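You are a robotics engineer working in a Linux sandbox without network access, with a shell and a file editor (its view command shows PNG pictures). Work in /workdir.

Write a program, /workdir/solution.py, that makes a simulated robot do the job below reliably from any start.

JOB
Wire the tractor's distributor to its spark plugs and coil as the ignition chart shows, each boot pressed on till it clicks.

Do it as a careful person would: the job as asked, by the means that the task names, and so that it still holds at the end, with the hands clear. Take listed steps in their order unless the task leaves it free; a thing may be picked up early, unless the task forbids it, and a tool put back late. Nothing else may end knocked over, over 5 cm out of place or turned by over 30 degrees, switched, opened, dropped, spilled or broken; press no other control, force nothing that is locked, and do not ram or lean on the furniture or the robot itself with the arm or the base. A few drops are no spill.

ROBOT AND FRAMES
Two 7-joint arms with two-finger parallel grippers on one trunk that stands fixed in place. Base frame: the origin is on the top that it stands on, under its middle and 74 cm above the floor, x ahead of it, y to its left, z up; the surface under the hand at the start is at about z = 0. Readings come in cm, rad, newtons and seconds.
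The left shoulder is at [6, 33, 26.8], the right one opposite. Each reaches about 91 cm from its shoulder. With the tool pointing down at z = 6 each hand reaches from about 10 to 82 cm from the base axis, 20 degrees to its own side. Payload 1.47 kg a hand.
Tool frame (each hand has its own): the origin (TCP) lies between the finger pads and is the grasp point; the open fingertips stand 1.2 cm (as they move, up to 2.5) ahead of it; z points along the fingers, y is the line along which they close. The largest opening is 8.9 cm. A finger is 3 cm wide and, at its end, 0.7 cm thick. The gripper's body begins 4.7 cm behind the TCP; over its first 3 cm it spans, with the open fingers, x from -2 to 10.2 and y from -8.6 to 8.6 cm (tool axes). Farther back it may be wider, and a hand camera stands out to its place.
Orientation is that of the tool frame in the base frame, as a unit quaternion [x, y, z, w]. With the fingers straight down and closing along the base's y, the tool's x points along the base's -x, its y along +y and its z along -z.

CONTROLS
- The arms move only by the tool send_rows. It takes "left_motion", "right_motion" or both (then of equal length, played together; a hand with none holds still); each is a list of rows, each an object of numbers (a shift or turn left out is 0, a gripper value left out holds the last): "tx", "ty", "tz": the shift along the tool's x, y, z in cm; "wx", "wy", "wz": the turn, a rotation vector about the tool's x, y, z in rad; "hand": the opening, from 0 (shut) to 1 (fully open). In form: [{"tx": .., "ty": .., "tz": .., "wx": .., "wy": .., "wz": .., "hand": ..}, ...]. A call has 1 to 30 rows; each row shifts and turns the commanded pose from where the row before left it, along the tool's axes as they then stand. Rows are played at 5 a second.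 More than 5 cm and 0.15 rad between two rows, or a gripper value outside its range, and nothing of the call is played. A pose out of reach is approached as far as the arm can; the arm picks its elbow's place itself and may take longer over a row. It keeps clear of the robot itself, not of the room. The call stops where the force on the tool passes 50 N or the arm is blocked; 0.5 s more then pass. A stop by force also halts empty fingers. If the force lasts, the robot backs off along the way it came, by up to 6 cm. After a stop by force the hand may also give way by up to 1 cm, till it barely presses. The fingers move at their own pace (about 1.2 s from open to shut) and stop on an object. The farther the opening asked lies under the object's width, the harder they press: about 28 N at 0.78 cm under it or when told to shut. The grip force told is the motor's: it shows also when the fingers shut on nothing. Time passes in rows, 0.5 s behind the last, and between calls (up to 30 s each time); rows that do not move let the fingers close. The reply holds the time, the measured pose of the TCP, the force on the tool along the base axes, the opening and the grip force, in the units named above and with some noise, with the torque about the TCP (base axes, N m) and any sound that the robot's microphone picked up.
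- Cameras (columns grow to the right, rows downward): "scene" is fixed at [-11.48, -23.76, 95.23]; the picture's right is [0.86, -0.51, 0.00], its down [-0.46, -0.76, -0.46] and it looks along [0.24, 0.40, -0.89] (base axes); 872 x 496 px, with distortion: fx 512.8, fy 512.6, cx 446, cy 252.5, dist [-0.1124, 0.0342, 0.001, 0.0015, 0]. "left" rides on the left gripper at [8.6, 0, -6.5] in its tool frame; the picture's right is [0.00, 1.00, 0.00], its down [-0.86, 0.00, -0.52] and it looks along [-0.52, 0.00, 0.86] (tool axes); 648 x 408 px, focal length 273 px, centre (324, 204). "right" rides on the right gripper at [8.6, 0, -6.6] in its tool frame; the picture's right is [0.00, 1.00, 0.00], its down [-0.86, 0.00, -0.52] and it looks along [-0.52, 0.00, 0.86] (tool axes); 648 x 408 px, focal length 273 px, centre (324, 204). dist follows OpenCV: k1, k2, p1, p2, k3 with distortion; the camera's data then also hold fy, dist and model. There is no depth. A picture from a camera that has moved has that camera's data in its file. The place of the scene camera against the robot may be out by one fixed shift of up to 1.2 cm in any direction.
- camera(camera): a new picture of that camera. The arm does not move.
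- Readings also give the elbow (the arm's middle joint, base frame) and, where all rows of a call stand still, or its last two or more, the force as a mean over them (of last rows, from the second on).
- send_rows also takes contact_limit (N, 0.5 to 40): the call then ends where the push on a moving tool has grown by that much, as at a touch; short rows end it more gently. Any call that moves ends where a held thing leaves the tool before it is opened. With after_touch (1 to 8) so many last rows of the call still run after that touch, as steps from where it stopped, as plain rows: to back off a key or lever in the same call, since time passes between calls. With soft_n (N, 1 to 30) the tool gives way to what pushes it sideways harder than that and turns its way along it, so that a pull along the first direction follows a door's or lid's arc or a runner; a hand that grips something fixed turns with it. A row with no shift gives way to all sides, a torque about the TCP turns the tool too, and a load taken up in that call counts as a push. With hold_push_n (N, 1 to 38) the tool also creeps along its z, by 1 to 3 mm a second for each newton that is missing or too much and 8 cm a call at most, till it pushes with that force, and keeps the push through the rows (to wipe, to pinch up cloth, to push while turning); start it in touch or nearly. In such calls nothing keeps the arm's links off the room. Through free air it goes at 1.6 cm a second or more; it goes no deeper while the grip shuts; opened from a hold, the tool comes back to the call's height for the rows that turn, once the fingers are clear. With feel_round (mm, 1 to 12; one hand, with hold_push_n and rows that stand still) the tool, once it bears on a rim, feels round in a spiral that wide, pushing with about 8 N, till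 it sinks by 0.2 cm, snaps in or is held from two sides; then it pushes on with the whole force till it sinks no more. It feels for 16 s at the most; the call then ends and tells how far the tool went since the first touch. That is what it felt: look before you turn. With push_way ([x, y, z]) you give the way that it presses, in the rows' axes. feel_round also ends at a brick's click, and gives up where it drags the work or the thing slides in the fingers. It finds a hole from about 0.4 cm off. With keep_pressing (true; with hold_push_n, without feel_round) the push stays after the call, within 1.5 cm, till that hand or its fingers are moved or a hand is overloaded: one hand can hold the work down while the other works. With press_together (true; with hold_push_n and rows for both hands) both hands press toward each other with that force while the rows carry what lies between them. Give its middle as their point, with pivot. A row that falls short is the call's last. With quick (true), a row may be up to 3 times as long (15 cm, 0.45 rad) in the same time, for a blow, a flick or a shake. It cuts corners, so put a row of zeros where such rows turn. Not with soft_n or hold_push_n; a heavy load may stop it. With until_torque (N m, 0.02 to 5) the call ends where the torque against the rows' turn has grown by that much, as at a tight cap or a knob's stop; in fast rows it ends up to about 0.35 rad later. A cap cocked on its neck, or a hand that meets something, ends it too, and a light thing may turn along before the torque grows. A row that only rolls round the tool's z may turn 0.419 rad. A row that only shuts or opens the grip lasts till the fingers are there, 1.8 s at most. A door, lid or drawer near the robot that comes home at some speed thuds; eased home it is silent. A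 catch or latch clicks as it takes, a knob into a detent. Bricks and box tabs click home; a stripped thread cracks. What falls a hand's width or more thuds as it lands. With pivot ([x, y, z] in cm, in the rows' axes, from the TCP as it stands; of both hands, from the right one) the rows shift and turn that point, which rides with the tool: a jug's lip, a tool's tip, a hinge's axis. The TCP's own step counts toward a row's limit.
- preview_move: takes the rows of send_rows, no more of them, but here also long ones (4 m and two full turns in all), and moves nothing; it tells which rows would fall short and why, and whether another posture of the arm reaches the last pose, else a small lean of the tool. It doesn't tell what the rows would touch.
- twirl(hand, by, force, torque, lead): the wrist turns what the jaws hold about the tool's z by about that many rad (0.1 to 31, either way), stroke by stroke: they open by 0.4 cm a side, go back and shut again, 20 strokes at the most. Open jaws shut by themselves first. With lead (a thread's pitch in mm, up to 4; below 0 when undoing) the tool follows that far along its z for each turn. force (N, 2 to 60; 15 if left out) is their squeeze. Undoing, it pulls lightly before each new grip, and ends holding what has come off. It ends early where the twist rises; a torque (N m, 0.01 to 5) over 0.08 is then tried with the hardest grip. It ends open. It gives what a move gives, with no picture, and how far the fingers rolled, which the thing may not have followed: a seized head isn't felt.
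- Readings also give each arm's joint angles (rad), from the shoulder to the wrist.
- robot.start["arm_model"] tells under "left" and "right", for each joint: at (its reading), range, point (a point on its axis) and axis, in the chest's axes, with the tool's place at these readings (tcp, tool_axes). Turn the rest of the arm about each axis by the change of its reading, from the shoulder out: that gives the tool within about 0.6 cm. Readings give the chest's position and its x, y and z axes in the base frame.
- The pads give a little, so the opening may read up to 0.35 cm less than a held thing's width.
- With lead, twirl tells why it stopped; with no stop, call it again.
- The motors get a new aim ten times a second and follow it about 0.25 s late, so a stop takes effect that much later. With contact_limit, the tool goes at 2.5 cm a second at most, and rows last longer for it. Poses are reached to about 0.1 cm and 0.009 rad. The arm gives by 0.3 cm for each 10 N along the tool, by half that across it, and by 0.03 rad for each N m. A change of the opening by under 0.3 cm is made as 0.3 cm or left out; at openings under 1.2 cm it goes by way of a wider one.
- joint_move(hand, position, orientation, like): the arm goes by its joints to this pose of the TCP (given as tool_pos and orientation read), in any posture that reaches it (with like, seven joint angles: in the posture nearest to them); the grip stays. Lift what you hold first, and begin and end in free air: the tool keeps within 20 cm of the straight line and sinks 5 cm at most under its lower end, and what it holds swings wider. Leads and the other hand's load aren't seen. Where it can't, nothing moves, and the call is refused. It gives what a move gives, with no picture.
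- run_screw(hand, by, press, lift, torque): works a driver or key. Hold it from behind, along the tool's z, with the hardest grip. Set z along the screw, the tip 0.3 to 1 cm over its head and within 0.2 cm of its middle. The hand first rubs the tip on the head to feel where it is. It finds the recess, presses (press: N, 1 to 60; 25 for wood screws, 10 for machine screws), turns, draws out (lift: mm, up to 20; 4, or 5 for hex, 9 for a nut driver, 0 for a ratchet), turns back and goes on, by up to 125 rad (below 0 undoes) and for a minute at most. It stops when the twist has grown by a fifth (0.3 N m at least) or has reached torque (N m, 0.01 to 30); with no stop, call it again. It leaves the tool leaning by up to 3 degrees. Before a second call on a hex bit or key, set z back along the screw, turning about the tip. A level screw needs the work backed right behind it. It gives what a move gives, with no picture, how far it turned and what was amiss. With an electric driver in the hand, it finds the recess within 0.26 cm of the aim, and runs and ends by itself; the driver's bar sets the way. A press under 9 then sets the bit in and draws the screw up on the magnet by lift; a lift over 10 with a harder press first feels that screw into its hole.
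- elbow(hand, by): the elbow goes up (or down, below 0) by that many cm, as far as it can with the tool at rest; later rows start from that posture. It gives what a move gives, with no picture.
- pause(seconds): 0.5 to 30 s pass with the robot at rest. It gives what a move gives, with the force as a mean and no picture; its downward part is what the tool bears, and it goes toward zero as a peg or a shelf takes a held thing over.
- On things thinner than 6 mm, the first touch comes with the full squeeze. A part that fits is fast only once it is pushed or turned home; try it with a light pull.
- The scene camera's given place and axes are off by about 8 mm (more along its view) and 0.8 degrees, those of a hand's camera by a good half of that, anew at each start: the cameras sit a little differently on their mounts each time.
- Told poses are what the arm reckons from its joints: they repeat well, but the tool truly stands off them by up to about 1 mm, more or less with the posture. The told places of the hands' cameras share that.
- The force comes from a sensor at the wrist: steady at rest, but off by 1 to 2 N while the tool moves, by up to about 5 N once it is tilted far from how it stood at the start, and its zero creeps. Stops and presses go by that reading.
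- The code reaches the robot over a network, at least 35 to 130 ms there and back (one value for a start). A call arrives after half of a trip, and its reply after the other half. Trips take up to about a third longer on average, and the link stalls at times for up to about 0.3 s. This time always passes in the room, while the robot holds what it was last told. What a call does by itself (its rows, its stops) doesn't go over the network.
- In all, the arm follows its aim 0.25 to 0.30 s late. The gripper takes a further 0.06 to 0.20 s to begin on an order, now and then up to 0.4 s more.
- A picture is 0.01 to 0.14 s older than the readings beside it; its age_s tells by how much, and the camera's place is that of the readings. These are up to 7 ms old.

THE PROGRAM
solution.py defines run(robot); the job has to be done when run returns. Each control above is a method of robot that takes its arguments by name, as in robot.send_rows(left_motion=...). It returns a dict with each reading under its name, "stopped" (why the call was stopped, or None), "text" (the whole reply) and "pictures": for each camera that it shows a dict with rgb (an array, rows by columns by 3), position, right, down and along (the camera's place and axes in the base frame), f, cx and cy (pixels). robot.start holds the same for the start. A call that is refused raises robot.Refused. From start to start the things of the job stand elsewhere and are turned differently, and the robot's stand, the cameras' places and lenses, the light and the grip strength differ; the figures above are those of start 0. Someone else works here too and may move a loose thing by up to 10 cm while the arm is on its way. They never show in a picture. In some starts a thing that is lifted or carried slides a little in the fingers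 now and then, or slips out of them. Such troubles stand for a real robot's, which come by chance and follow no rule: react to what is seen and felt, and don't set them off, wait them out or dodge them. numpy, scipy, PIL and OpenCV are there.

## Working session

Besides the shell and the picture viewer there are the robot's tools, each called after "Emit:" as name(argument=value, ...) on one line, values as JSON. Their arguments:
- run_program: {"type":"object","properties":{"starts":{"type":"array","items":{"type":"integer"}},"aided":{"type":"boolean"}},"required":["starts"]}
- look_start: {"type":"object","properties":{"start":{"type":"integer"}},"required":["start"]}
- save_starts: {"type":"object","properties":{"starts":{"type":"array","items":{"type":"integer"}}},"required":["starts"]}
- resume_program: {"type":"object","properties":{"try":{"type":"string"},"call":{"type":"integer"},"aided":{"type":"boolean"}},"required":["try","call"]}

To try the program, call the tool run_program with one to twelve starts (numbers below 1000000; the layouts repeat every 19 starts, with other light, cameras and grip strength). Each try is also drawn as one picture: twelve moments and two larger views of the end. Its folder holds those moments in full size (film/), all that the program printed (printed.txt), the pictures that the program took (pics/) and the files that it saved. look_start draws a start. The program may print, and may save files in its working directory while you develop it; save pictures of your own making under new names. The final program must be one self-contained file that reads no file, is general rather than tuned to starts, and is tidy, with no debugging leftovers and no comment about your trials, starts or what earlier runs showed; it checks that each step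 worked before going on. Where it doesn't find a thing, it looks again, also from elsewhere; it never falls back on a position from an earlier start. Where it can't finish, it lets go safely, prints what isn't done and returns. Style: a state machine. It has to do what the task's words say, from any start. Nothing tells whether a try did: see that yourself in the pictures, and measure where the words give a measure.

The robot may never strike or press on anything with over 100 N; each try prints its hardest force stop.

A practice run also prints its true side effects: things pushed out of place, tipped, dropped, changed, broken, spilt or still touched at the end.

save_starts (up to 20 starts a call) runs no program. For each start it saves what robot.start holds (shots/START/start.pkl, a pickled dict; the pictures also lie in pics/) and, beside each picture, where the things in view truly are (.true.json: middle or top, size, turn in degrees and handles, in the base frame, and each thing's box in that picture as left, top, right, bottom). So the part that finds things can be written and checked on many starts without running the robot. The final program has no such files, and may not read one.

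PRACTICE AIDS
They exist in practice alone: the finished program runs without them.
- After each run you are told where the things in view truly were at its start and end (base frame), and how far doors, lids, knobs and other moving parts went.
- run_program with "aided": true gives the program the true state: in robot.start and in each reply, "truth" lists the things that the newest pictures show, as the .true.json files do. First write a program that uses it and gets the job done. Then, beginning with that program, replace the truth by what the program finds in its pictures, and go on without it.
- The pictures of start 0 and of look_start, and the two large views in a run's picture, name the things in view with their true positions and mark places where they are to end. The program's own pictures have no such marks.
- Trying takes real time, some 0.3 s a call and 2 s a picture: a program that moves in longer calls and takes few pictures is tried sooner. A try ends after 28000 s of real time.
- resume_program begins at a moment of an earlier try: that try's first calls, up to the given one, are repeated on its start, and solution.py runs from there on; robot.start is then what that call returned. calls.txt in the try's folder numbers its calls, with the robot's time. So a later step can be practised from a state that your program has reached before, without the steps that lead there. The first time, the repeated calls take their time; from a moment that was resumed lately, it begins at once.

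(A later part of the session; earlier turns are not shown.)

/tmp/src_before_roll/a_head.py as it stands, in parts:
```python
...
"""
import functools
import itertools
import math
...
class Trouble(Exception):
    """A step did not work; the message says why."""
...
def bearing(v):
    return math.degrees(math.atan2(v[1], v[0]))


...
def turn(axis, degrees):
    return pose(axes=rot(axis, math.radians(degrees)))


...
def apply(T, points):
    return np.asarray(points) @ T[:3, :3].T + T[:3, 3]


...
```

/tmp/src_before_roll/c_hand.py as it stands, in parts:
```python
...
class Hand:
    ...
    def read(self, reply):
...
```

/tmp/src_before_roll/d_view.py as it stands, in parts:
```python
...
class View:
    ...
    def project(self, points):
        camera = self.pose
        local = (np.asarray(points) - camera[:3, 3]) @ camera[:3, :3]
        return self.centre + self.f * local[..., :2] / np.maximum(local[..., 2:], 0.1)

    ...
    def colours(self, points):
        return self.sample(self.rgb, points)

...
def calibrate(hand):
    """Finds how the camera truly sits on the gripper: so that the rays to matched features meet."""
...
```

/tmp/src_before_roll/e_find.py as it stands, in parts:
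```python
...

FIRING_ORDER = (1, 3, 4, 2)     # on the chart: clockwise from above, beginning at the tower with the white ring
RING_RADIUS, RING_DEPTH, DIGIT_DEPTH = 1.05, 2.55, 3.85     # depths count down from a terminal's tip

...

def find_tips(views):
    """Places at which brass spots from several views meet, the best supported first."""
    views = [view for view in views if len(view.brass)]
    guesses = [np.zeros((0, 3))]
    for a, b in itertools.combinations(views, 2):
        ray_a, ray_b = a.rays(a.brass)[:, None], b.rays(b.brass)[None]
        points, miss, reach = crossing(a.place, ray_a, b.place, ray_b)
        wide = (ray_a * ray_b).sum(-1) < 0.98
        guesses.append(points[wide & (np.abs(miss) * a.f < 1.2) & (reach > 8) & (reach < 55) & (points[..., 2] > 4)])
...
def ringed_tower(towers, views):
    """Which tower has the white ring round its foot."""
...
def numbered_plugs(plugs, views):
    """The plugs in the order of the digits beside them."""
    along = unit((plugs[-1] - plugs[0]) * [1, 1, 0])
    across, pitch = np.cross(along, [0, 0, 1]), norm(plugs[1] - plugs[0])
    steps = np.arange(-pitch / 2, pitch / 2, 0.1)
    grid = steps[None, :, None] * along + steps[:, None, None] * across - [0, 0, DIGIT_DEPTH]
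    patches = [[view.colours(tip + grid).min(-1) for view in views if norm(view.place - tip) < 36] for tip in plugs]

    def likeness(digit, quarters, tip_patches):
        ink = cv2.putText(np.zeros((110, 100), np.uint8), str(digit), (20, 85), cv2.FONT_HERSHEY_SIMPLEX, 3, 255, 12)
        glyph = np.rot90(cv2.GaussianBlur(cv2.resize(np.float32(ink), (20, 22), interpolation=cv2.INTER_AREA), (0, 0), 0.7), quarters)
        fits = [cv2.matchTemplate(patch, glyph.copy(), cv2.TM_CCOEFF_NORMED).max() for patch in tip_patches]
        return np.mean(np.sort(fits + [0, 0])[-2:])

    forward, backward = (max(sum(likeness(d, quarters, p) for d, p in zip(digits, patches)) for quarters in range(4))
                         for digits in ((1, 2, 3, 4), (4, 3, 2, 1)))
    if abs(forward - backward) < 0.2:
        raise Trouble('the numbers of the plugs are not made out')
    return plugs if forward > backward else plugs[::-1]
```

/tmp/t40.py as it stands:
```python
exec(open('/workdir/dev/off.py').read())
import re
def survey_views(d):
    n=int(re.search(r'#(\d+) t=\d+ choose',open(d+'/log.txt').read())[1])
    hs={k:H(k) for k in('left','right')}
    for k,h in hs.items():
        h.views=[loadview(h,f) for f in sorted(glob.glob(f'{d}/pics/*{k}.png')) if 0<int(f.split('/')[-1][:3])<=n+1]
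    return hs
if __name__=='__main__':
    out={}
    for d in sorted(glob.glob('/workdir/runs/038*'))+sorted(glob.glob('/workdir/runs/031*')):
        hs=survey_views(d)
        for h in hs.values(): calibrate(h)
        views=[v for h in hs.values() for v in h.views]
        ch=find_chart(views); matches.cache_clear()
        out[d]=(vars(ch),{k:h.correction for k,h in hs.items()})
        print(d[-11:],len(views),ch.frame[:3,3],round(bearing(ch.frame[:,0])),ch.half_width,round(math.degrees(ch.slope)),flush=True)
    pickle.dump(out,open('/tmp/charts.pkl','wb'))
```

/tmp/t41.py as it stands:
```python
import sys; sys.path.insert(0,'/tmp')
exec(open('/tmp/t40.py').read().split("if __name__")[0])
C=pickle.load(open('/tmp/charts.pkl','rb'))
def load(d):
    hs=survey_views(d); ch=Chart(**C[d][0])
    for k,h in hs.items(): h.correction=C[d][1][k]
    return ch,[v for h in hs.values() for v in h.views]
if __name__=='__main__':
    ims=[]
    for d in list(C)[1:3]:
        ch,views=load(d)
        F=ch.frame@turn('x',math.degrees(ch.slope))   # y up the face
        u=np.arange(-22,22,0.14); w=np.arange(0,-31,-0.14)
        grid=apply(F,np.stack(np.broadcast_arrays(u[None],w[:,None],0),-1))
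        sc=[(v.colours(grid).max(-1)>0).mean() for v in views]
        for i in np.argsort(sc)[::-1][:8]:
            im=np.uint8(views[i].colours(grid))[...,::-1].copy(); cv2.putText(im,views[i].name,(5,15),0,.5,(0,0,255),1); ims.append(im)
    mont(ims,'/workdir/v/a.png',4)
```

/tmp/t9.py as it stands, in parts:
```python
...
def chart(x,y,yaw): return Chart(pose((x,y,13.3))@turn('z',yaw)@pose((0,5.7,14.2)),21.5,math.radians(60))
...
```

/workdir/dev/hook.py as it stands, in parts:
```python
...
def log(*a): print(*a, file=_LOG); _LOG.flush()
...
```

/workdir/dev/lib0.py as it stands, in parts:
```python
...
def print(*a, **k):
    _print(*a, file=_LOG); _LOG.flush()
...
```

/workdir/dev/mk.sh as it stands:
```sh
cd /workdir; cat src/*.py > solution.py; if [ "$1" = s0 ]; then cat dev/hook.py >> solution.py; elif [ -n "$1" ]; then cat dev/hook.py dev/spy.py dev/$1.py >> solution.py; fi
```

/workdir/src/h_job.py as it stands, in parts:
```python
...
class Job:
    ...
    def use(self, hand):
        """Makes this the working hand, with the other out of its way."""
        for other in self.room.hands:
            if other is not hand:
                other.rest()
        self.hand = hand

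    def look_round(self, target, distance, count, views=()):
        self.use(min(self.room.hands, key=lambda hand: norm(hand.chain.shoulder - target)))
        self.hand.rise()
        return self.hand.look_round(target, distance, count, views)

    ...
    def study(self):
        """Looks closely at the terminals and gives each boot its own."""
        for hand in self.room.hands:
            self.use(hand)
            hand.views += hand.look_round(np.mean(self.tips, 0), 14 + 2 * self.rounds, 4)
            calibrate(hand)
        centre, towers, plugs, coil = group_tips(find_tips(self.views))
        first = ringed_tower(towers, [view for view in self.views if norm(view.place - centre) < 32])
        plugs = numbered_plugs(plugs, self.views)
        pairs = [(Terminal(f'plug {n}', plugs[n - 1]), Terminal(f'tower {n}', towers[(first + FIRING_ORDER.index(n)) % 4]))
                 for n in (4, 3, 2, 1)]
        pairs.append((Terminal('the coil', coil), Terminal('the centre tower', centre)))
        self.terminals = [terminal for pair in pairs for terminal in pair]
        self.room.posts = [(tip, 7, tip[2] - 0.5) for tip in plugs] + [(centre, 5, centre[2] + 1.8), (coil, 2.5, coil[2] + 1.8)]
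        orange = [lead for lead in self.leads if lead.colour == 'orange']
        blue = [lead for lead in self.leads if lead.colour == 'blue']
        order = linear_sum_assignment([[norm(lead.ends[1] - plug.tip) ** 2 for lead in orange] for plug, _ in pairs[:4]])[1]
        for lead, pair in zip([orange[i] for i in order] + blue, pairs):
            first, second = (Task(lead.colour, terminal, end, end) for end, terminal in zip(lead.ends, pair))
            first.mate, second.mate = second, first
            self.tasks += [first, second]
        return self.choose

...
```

View /workdir/v/a.png

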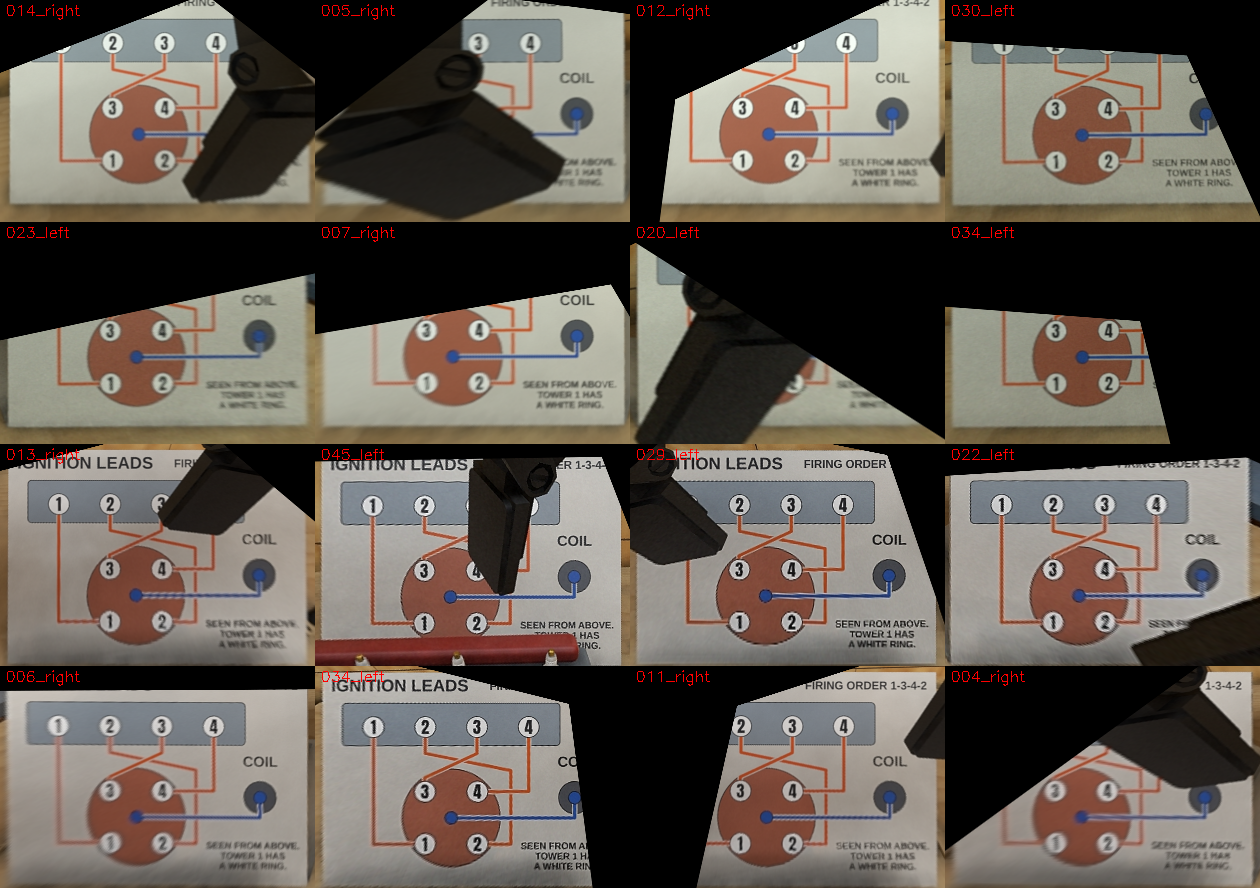

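```bash
cd /workdir && python3 - <<'E'
p='src/e_find.py'; s=open(p).read()
s=s.replace('''FIRING_ORDER = (1, 3, 4, 2)     # on the chart: clockwise from above, beginning at the tower with the white ring
''','''DIGITS = (1, 2, 3, 4)
''')
s=s.replace('''def find_tips(views):''','''def glyph(digit, width, height):
    """A picture of the digit, 1 where there is ink."""
    ink = cv2.putText(np.zeros((110, 100), np.uint8), str(digit), (20, 85), cv2.FONT_HERSHEY_SIMPLEX, 3, 1, 12)
    return cv2.GaussianBlur(cv2.resize(np.float32(ink), (width, height), interpolation=cv2.INTER_AREA), (0, 0), 0.7)


def firing_order(chart, views):
    """The numbers of the towers on the chart's red cap, clockwise from 1, as most of the views read them."""
    across, down = np.meshgrid(np.arange(-chart.half_width, chart.half_width, 0.1),
                               np.arange(0, chart.frame[2, 3] / math.sin(chart.slope), 0.1))
    face = apply(chart.frame @ turn('x', math.degrees(chart.slope)), np.stack([across, -down, 0 * down], -1))
    disc = cv2.circle(np.full((36, 36), 0.4, np.float32), (18, 18), 14, 1, -1)
    labels = [disc - 0.8 * np.pad(glyph(digit, 22, 26), ((5, 5), (7, 7))) for digit in DIGITS]
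    readings = collections.Counter()
    for view in views:
        red, green, _ = cv2.split(view.colours(face))
        on_cap = cv2.blur(np.float32(red > 1.4 * green), (45, 45))[18:-17, 18:-17] > 0.3
        fits = np.array([cv2.matchTemplate(green, label, cv2.TM_CCOEFF_NORMED) * on_cap for label in labels])
        best = fits.max(0)
        spots = np.argwhere((best > 0.55) & (best == ndimage.maximum_filter(best, 31)))
        if len(spots) == 4:
            spots = sorted(spots, key=lambda spot: bearing((spot - spots.mean(0))[::-1]))
            near = [fits[:, max(v - 2, 0):v + 3, max(u - 2, 0):u + 3].max((1, 2)) for v, u in spots]
            numbers = linear_sum_assignment(near, maximize=True)[1]
            readings[tuple(DIGITS[i] for i in np.roll(numbers, -numbers.argmin()))] += 1
    for order, count in readings.items():
        if count > max(1, 0.6 * sum(readings.values())):
            return order
    raise Trouble('the chart cannot be read')


def find_tips(views):''')
s=s.replace('''        ink = cv2.putText(np.zeros((110, 100), np.uint8), str(digit), (20, 85), cv2.FONT_HERSHEY_SIMPLEX, 3, 255, 12)
        glyph = np.rot90(cv2.GaussianBlur(cv2.resize(np.float32(ink), (20, 22), interpolation=cv2.INTER_AREA), (0, 0), 0.7), quarters)
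        fits = [cv2.matchTemplate(patch, glyph.copy(), cv2.TM_CCOEFF_NORMED).max() for patch in tip_patches]
''','''        ink = np.rot90(glyph(digit, 20, 22), quarters).copy()
        fits = [cv2.matchTemplate(patch, ink, cv2.TM_CCOEFF_NORMED).max() for patch in tip_patches]
''')
s=s.replace("for digits in ((1, 2, 3, 4), (4, 3, 2, 1)))","for digits in (DIGITS, DIGITS[::-1]))")
open(p,'w').write(s)
p='src/a_head.py'; s=open(p).read()
s=s.replace("import functools\n","import collections\nimport functools\n")
open(p,'w').write(s)
E
cat > /tmp/t42.py <<'E'
exec(open('/tmp/t41.py').read().split("if __name__==")[0].replace('exec(open','exec(open',1))
src=open('/workdir/src/e_find.py').read().replace("    for order, count in readings.items():","    print(dict(readings), np.round(LOG,2)); LOG.clear()\n    for order, count in readings.items():").replace("            readings[tuple","            n_=np.array(near); LOG.append(np.sort([n_[range(4),list(p)].sum() for p in itertools.permutations(range(4))])[-2:]@[-1,1]); LOG.append(min(best[tuple(s)] for s in spots))\n            readings[tuple")
LOG=[]; exec(src)
for d in C:
    ch,views=load(d); t=time.time()
    try: firing_order(ch,views)
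    except Trouble as e: print(e)
print(time.time()-t)
E
python3 /tmp/t42.py
```

```text
{(1, 3, 4, 2): 6} [0.04 0.81 0.14 0.78 0.1  0.79 0.14 0.79 0.11 0.82 0.12 0.8 ]
{(1, 3, 4, 2): 6} [0.06 0.82 0.09 0.82 0.1  0.82 0.07 0.82 0.11 0.82 0.08 0.82]
{(1, 3, 4, 2): 12} [0.07 0.78 0.06 0.8  0.12 0.77 0.13 0.76 0.13 0.75 0.14 0.77 0.15 0.75 0.05 0.81 0.06 0.82 0.12 0.81 0.1  0.8  0.09 0.81]
{(1, 3, 4, 2): 6} [0.05 0.81 0.09 0.82 0.09 0.83 0.07 0.83 0.09 0.82 0.14 0.79]
{(1, 3, 4, 2): 5} [0.1  0.8  0.13 0.8  0.09 0.8  0.05 0.81 0.11 0.81]
{(1, 3, 4, 2): 6} [0.06 0.82 0.13 0.79 0.14 0.78 0.12 0.72 0.12 0.81 0.14 0.78]
{(1, 3, 4, 2): 6} [0.08 0.82 0.13 0.8  0.09 0.81 0.09 0.82 0.03 0.79 0.12 0.81]
{(1, 3, 4, 2): 5} [0.12 0.77 0.14 0.74 0.12 0.77 0.11 0.81 0.11 0.78]
{(1, 3, 4, 2): 7} [0.05 0.82 0.11 0.8  0.09 0.81 0.12 0.81 0.1  0.82 0.09 0.82 0.1  0.81]
{(1, 3, 4, 2): 9} [0.06 0.78 0.03 0.82 0.1  0.59 0.12 0.78 0.11 0.8  0.13 0.81 0.06 0.81 0.08 0.67 0.09 0.81]
{(1, 3, 4, 2): 6} [0.03 0.79 0.1  0.82 0.04 0.58 0.07 0.82 0.11 0.81 0.12 0.8 ]
{(1, 3, 4, 2): 5} [0.08 0.8  0.13 0.78 0.12 0.8  0.08 0.82 0.12 0.79]
{(1, 3, 4, 2): 7} [0.04 0.81 0.13 0.79 0.1  0.8  0.11 0.8  0.1  0.81 0.07 0.56 0.13 0.79]
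{(1, 3, 4, 2): 5} [0.07 0.83 0.11 0.8  0.1  0.81 0.06 0.82 0.12 0.8 ]
{(1, 3, 4, 2): 5} [0.07 0.82 0.08 0.83 0.06 0.81 0.1  0.82 0.13 0.78]
{(1, 3, 4, 2): 6} [0.13 0.78 0.14 0.76 0.13 0.77 0.11 0.79 0.06 0.81 0.15 0.81]
{(1, 3, 4, 2): 9} [0.12 0.81 0.14 0.76 0.14 0.79 0.12 0.77 0.12 0.77 0.07 0.8  0.09 0.81 0.15 0.78 0.13 0.79]
{(1, 3, 4, 2): 8} [0.05 0.81 0.13 0.78 0.11 0.81 0.12 0.8  0.11 0.8  0.13 0.8  0.14 0.78 0.11 0.79]
{(1, 3, 4, 2): 5} [0.09 0.8  0.14 0.78 0.11 0.79 0.03 0.81 0.08 0.82]
{(1, 3, 4, 2): 8} [0.05 0.82 0.11 0.81 0.05 0.59 0.07 0.81 0.05 0.72 0.05 0.81 0.1  0.8  0.1  0.83]
{(1, 3, 4, 2): 8} [0.06 0.82 0.1  0.8  0.12 0.78 0.12 0.78 0.13 0.8  0.1  0.81 0.11 0.8  0.09 0.8 ]
{(1, 3, 4, 2): 7} [0.02 0.81 0.12 0.8  0.12 0.81 0.12 0.81 0.11 0.81 0.11 0.8  0.13 0.8 ]
{(1, 3, 4, 2): 7} [0.08 0.82 0.11 0.8  0.12 0.8  0.1  0.81 0.1  0.79 0.12 0.78 0.12 0.78]
{(1, 3, 4, 2): 12} [0.06 0.82 0.05 0.82 0.06 0.8  0.14 0.78 0.13 0.8  0.11 0.8  0.11 0.81 0.07 0.83 0.09 0.82 0.13 0.79 0.13 0.78 0.1  0.79]
0.16124534606933594
```

```bash
cd /workdir && cat > /tmp/t43.py <<'E'
exec(open('/tmp/t41.py').read().split("if __name__==")[0])
P=[]
src=open('/workdir/src/e_find.py').read().replace("            readings[tuple","            P.append([np.stack([red,green])[:,v:v+36,u:u+36] for v,u in spots]); P[-1]=[P[-1][i] for i in np.argsort(numbers)]\n            readings[tuple")
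exec(src)
for d in C:
    ch,views=load(d); firing_order(ch,views)
pickle.dump(P,open('/tmp/P.pkl','wb'))
for c in (0,1):
  for w,h in itertools.product((14,16,18,20,22),(22,24,26,28)):
    m=[]
    for ps in P:
        n_=np.array([[cv2.matchTemplate(p[c,2:-2,5:-5].copy(),-glyph(d,w,h),cv2.TM_CCOEFF_NORMED).max() for d in DIGITS] for p in ps])
        s=[n_[range(4),list(p)].sum() for p in itertools.permutations(range(4))]; m.append(s[0]-max(s[1:]))
    print(c,w,h,np.percentile(m,[0,5,50]))
E
python3 /tmp/t43.py
```

```text
0 14 22 [-0.15 -0.02  0.04]
0 14 24 [-0.15  0.04  0.09]
0 14 26 [0.02 0.05 0.11]
0 14 28 [0.03 0.07 0.13]
0 16 22 [-0.14  0.02  0.07]
0 16 24 [-0.12  0.1   0.16]
0 16 26 [0.07 0.12 0.18]
0 16 28 [0.09 0.13 0.19]
0 18 22 [-0.12  0.05  0.11]
0 18 24 [-0.1   0.13  0.2 ]
0 18 26 [0.09 0.14 0.21]
0 18 28 [0.11 0.16 0.23]
0 20 22 [-0.14  0.07  0.14]
0 20 24 [-0.1   0.14  0.23]
0 20 26 [0.1  0.16 0.24]
0 20 28 [0.11 0.17 0.25]
0 22 22 [-0.14  0.1   0.16]
0 22 24 [-0.1   0.15  0.24]
0 22 26 [0.1  0.15 0.26]
0 22 28 [0.09 0.16 0.26]
1 14 22 [-0.12  0.01  0.06]
1 14 24 [-0.09  0.04  0.09]
1 14 26 [0.03 0.06 0.12]
1 14 28 [0.03 0.07 0.13]
1 16 22 [-0.08  0.04  0.09]
1 16 24 [-0.05  0.1   0.16]
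1 16 26 [0.07 0.12 0.18]
1 16 28 [0.08 0.13 0.19]
1 18 22 [-0.09  0.08  0.13]
1 18 24 [-0.02  0.13  0.2 ]
1 18 26 [0.11 0.15 0.21]
1 18 28 [0.1  0.15 0.22]
1 20 22 [-0.09  0.1   0.16]
1 20 24 [-0.01  0.16  0.23]
1 20 26 [0.11 0.16 0.24]
1 20 28 [0.1  0.16 0.24]
1 22 22 [-0.08  0.12  0.18]
1 22 24 [0.   0.15 0.24]
1 22 26 [0.1  0.16 0.25]
1 22 28 [0.09 0.15 0.24]
```

```bash
cd /workdir && python3 - <<'E'
p='src/e_find.py'; s=open(p).read()
a=s.index("    disc = cv2.circle("); b=s.index("            readings[tuple(")
s=s[:a]+'''    inks = [glyph(digit, 20, 26) for digit in DIGITS]
    label = cv2.circle(np.full((36, 36), 0.4, np.float32), (18, 18), 14, 1, -1) - np.pad(np.mean(inks, 0), ((5, 5), (8, 8)))
    readings = collections.Counter()
    for view in views:
        red, green, _ = cv2.split(view.colours(face))
        on_cap = cv2.blur(np.float32(red > 1.4 * green), (45, 45))[18:-17, 18:-17] > 0.3
        fit = cv2.matchTemplate(green, label, cv2.TM_CCOEFF_NORMED) * on_cap
        spots = np.argwhere((fit > 0.6) & (fit == ndimage.maximum_filter(fit, 31)))
        if len(spots) == len(DIGITS):
            spots = spots[np.argsort([bearing(spoke[::-1]) for spoke in spots - spots.mean(0)])]
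            likeness = [[cv2.matchTemplate(green[v + 2:v + 34, u + 5:u + 31], -ink, cv2.TM_CCOEFF_NORMED).max() for ink in inks]
                        for v, u in spots]
            numbers = linear_sum_assignment(likeness, maximize=True)[1]
'''+s[b:]
open(p,'w').write(s)
p='src/h_job.py'; s=open(p).read()
s=s.replace('''        first = ringed_tower(''','''        firing = firing_order(self.room.chart, self.views)
        first = ringed_tower(''')
s=s.replace("towers[(first + FIRING_ORDER.index(n)) % 4]))\n                 for n in (4, 3, 2, 1)]","towers[(first + firing.index(n)) % 4]))\n                 for n in reversed(DIGITS)]")
open(p,'w').write(s)
E
sed -i 's/n_=np.array(near)/n_=np.array(likeness)/; s/min(best\[/min(fit[/' /tmp/t42.py; python3 /tmp/t42.py | cut -c1-120; grep -n "def study" -A24 src/h_job.py
```

```text
{(1, 3, 4, 2): 6} [0.19 0.84 0.25 0.8  0.27 0.8  0.22 0.8  0.27 0.82 0.28 0.82]
{(1, 3, 4, 2): 6} [0.2  0.84 0.23 0.83 0.21 0.82 0.23 0.82 0.26 0.83 0.25 0.84]
{(1, 3, 4, 2): 12} [0.22 0.81 0.25 0.81 0.23 0.78 0.27 0.77 0.22 0.74 0.26 0.78 0.26 0.78 0.16 0.81 0.2  0.81 0.21 0.82 
{(1, 3, 4, 2): 6} [0.2  0.82 0.22 0.83 0.2  0.82 0.23 0.83 0.2  0.83 0.26 0.8 ]
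{(1, 3, 4, 2): 5} [0.29 0.8  0.23 0.81 0.25 0.83 0.17 0.83 0.25 0.81]
{(1, 3, 4, 2): 6} [0.24 0.83 0.25 0.81 0.25 0.8  0.3  0.72 0.27 0.82 0.23 0.79]
{(1, 3, 4, 2): 6} [0.28 0.82 0.23 0.81 0.17 0.82 0.26 0.84 0.11 0.76 0.26 0.83]
{(1, 3, 4, 2): 5} [0.27 0.77 0.25 0.74 0.26 0.77 0.23 0.82 0.23 0.79]
{(1, 3, 4, 2): 7} [0.18 0.83 0.23 0.82 0.22 0.82 0.26 0.82 0.24 0.83 0.25 0.83 0.27 0.81]
{(1, 3, 4, 2): 8} [0.18 0.79 0.17 0.84 0.23 0.81 0.22 0.83 0.2  0.83 0.19 0.81 0.18 0.66 0.21 0.81]
{(1, 3, 4, 2): 5} [0.12 0.81 0.26 0.83 0.18 0.84 0.27 0.81 0.27 0.8 ]
{(1, 3, 4, 2): 5} [0.26 0.81 0.28 0.8  0.27 0.81 0.21 0.84 0.2  0.8 ]
{(1, 3, 4, 2): 6} [0.15 0.84 0.27 0.81 0.23 0.81 0.19 0.83 0.25 0.83 0.23 0.79]
{(1, 3, 4, 2): 5} [0.2  0.83 0.24 0.82 0.26 0.83 0.21 0.84 0.22 0.81]
{(1, 3, 4, 2): 5} [0.24 0.83 0.22 0.84 0.19 0.79 0.19 0.83 0.29 0.81]
{(1, 3, 4, 2): 6} [0.27 0.77 0.3  0.78 0.27 0.78 0.26 0.8  0.18 0.82 0.28 0.81]
{(1, 3, 4, 2): 9} [0.29 0.81 0.25 0.77 0.23 0.79 0.2  0.8  0.29 0.77 0.18 0.81 0.17 0.82 0.26 0.78 0.27 0.79]
{(1, 3, 4, 2): 8} [0.18 0.83 0.26 0.8  0.28 0.81 0.21 0.79 0.28 0.8  0.26 0.81 0.28 0.79 0.24 0.8 ]
{(1, 3, 4, 2): 5} [0.23 0.82 0.27 0.79 0.28 0.82 0.13 0.81 0.23 0.83]
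{(1, 3, 4, 2): 7} [0.17 0.83 0.22 0.82 0.22 0.82 0.13 0.71 0.17 0.81 0.23 0.82 0.25 0.81]
{(1, 3, 4, 2): 8} [0.18 0.84 0.28 0.81 0.25 0.82 0.23 0.8  0.24 0.81 0.25 0.82 0.27 0.82 0.23 0.82]
{(1, 3, 4, 2): 7} [0.14 0.84 0.28 0.81 0.24 0.82 0.22 0.82 0.25 0.81 0.25 0.81 0.24 0.81]
{(1, 3, 4, 2): 7} [0.25 0.84 0.26 0.8  0.23 0.81 0.28 0.8  0.26 0.81 0.27 0.79 0.26 0.78]
{(1, 3, 4, 2): 12} [0.19 0.83 0.17 0.84 0.25 0.81 0.28 0.8  0.23 0.81 0.24 0.81 0.13 0.82 0.18 0.83 0.19 0.82 0.24 0.81 
0.15906620025634766
63:    def study(self):
64-        """Looks closely at the terminals and gives each boot its own."""
65-        for hand in self.room.hands:
66-            self.use(hand)
67-            hand.views += hand.look_round(np.mean(self.tips, 0), 14 + 2 * self.rounds, 4)
68-            calibrate(hand)
69-        centre, towers, plugs, coil = group_tips(find_tips(self.views))
70-        firing = firing_order(self.room.chart, self.views)
71-        first = ringed_tower(towers, [view for view in self.views if norm(view.place - centre) < 32])
72-        plugs = numbered_plugs(plugs, self.views)
73-        pairs = [(Terminal(f'plug {n}', plugs[n - 1]), Terminal(f'tower {n}', towers[(first + firing.index(n)) % 4]))
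74-                 for n in reversed(DIGITS)]
75-        pairs.append((Terminal('the coil', coil), Terminal('the centre tower', centre)))
76-        self.terminals = [terminal for pair in pairs for terminal in pair]
77-        self.room.posts = [(tip, 7, tip[2] - 0.5) for tip in plugs] + [(centre, 5, centre[2] + 1.8), (coil, 2.5, coil[2] + 1.8)]
78-        orange = [lead for lead in self.leads if lead.colour == 'orange']
79-        blue = [lead for lead in self.leads if lead.colour == 'blue']
80-        order = linear_sum_assignment([[norm(lead.ends[1] - plug.tip) ** 2 for lead in orange] for plug, _ in pairs[:4]])[1]
81-        for lead, pair in zip([orange[i] for i in order] + blue, pairs):
82-            first, second = (Task(lead.colour, terminal, end, end) for end, terminal in zip(lead.ends, pair))
83-            first.mate, second.mate = second, first
84-            self.tasks += [first, second]
85-        return self.choose
86-
87-    # ------------------------------------------------------------ one boot
```

```bash
cd /workdir && head -12 runs/038_start89/log.txt | cut -c1-150; head -8 runs/031_start58/log.txt | cut -c1-150; cat > /tmp/t44.py <<'E'
exec(open('/tmp/t41.py').read().split("if __name__==")[0])
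for d in C:
    ch,views=load(d)
    ns=[int(x) for x in re.findall(r'#(\d+) t=\d+ (?:study|choose)',open(d+'/log.txt').read())]
    vs=[v for v in views if int(v.name[:3])<=ns[1]+1]
    tips=np.array(find_tips(vs))
    sup=[sum(len(v.brass) and norm(v.project(tips[norm(tips-t,axis=1).argmin()] if norm(tips-t,axis=1).min()<.6 else t)-v.brass,axis=1).min()<3 for v in vs) for t in TT]
    print(d[-11:],len(vs),len(tips),' '.join('%s %.2f/%d'%(k,norm(tips-t,axis=1).min(),n) for k,t,n in zip(TIPS,TT,sup)))
E
python3 /tmp/t44.py
```

```text
#0 t=0 survey 
#28 t=35 study 
   TROUBLE the spark plugs are not found
#48 t=66 study 
      plug 4 [20.16  6.41 10.01]
      tower 4 [ 9.55 17.33  9.8 ]
      plug 3 [20.16 15.43  9.99]
      tower 3 [ 9.57 22.55  9.8 ]
      plug 2 [20.16 24.44  9.98]
      tower 2 [ 4.33 17.33  9.81]
      plug 1 [20.16 33.49 10.04]
      tower 1 [ 4.3  22.57  9.72]
#0 t=0 survey 
#29 t=37 study 
   TROUBLE the spark plugs are not found
#52 t=75 study 
      plug 4 [20.11  6.42 10.02]
      tower 4 [ 9.49 17.36  9.88]
      plug 3 [20.11 15.45 10.01]
      tower 3 [ 9.5  22.58  9.85]
038_start79 16 12 T1 0.11/8 T3 0.13/11 T4 0.19/10 T2 0.12/6 TC 0.14/9 CO 0.11/7 P1 0.16/4 P2 0.15/8 P3 0.13/8 P4 0.15/8
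038_start80 16 12 T1 0.16/5 T3 0.19/14 T4 0.20/12 T2 0.16/5 TC 0.23/11 CO 0.16/8 P1 0.37/3 P2 0.14/5 P3 0.07/7 P4 0.09/5
038_start81 16 12 T1 0.13/6 T3 0.09/11 T4 0.11/7 T2 0.18/9 TC 0.16/8 CO 0.03/9 P1 0.06/4 P2 0.06/7 P3 0.07/5 P4 0.06/6
038_start82 16 11 T1 0.22/5 T3 0.31/10 T4 0.28/11 T2 0.34/7 TC 0.27/8 CO 0.19/6 P1 9.14/2 P2 0.33/6 P3 0.23/8 P4 0.28/5
038_start83 17 12 T1 0.04/9 T3 0.07/12 T4 0.12/9 T2 0.12/9 TC 0.11/10 CO 0.22/10 P1 0.18/4 P2 0.05/9 P3 0.06/8 P4 0.08/6
038_start84 16 12 T1 0.06/7 T3 0.14/11 T4 0.17/11 T2 0.17/8 TC 0.19/8 CO 0.26/7 P1 0.32/3 P2 0.13/8 P3 0.11/10 P4 0.05/8
038_start85 17 12 T1 0.17/7 T3 0.16/13 T4 0.18/14 T2 0.21/7 TC 0.18/14 CO 0.14/8 P1 0.23/5 P2 0.13/8 P3 0.18/11 P4 0.14/9
038_start86 17 11 T1 0.16/5 T3 0.13/13 T4 0.15/7 T2 0.16/7 TC 0.18/9 CO 0.16/4 P1 0.09/8 P2 0.11/9 P3 0.13/14 P4 0.14/7
038_start87 17 12 T1 0.08/9 T3 0.10/12 T4 0.11/11 T2 0.15/9 TC 0.15/10 CO 0.18/7 P1 0.10/5 P2 0.06/12 P3 0.09/10 P4 0.09/7
038_start88 16 12 T1 0.13/6 T3 0.17/10 T4 0.16/13 T2 0.15/8 TC 0.15/9 CO 0.31/7 P1 0.21/5 P2 0.15/8 P3 0.17/10 P4 0.18/5
038_start89 16 11 T1 0.20/6 T3 0.11/12 T4 0.09/13 T2 0.10/6 TC 0.10/10 CO 0.12/9 P1 9.07/2 P2 0.09/9 P3 0.10/8 P4 0.13/10
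038_start90 17 11 T1 0.09/10 T3 0.09/14 T4 0.09/13 T2 0.07/9 TC 0.08/12 CO 0.19/7 P1 0.12/8 P2 0.12/10 P3 0.14/10 P4 0.13/9
031_start51 17 11 T1 0.09/9 T3 0.11/11 T4 0.07/9 T2 0.08/7 TC 0.07/9 CO 0.25/7 P1 0.17/4 P2 0.12/9 P3 0.18/8 P4 0.16/7
031_start52 17 11 T1 0.09/8 T3 0.07/11 T4 0.06/11 T2 0.05/8 TC 0.07/9 CO 0.07/8 P1 8.98/2 P2 0.06/4 P3 0.08/4 P4 0.08/5
031_start53 16 12 T1 0.16/7 T3 0.18/11 T4 0.22/15 T2 0.19/8 TC 0.21/10 CO 0.38/9 P1 0.44/3 P2 0.14/7 P3 0.15/7 P4 0.16/7
031_start54 17 12 T1 0.18/7 T3 0.17/12 T4 0.19/10 T2 0.23/8 TC 0.22/11 CO 0.26/9 P1 0.24/5 P2 0.10/13 P3 0.16/14 P4 0.11/8
031_start55 17 11 T1 0.18/9 T3 0.15/14 T4 0.16/12 T2 0.15/9 TC 0.14/11 CO 0.20/7 P1 0.16/6 P2 0.19/10 P3 0.17/11 P4 0.20/8
031_start56 16 11 T1 0.08/7 T3 0.08/10 T4 0.11/7 T2 0.06/7 TC 0.12/9 CO 0.32/7 P1 0.21/5 P2 0.17/9 P3 0.16/9 P4 0.19/8
031_start57 17 12 T1 0.10/5 T3 0.06/13 T4 0.07/13 T2 0.06/8 TC 0.06/11 CO 0.23/8 P1 0.18/4 P2 0.12/12 P3 0.08/10 P4 0.05/6
031_start58 16 11 T1 0.16/7 T3 0.14/10 T4 0.18/10 T2 0.17/8 TC 0.16/8 CO 0.18/7 P1 9.01/2 P2 0.08/5 P3 0.11/7 P4 0.15/4
031_start59 16 11 T1 0.12/5 T3 0.05/13 T4 0.11/12 T2 0.05/7 TC 0.07/10 CO 0.26/8 P1 0.13/6 P2 0.10/10 P3 0.09/10 P4 0.13/6
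031_start60 16 12 T1 0.11/7 T3 0.07/11 T4 0.12/9 T2 0.10/7 TC 0.12/11 CO 0.07/7 P1 0.09/4 P2 0.08/9 P3 0.07/8 P4 0.10/7
031_start61 16 12 T1 0.04/6 T3 0.20/14 T4 0.18/10 T2 0.16/7 TC 0.12/7 CO 0.17/7 P1 0.22/7 P2 0.15/11 P3 0.19/9 P4 0.23/8
031_start62 16 12 T1 0.07/6 T3 0.06/10 T4 0.10/8 T2 0.10/7 TC 0.12/9 CO 0.15/8 P1 0.16/6 P2 0.11/8 P3 0.14/9 P4 0.17/8
```

```bash
cd /workdir && python3 - <<'E'
p='src/h_job.py'; s=open(p).read()
s=s.replace('''        """Looks closely at the terminals and gives each boot its own."""
        for hand in self.room.hands:
            self.use(hand)
            hand.views += hand.look_round(np.mean(self.tips, 0), 14 + 2 * self.rounds, 4)
            calibrate(hand)
''','''        """Looks closely at the terminals, reads the chart and gives each boot its terminal."""
        for hand in self.room.hands:
            self.use(hand)
            hand.views += hand.look_round(np.mean(self.tips, 0), 14 + 2 * self.rounds, 4)
            outermost = max(find_tips(self.views), key=lambda tip: tip[1] * hand.chain.shoulder[1])
            hand.views += hand.look_round(outermost, 14 + 2 * self.rounds, 3)
            calibrate(hand)
''')
open(p,'w').write(s)
E
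sh dev/mk.sh s2; python3 -c "import solution"; rm -f log.txt
```

```text
(no output)
```

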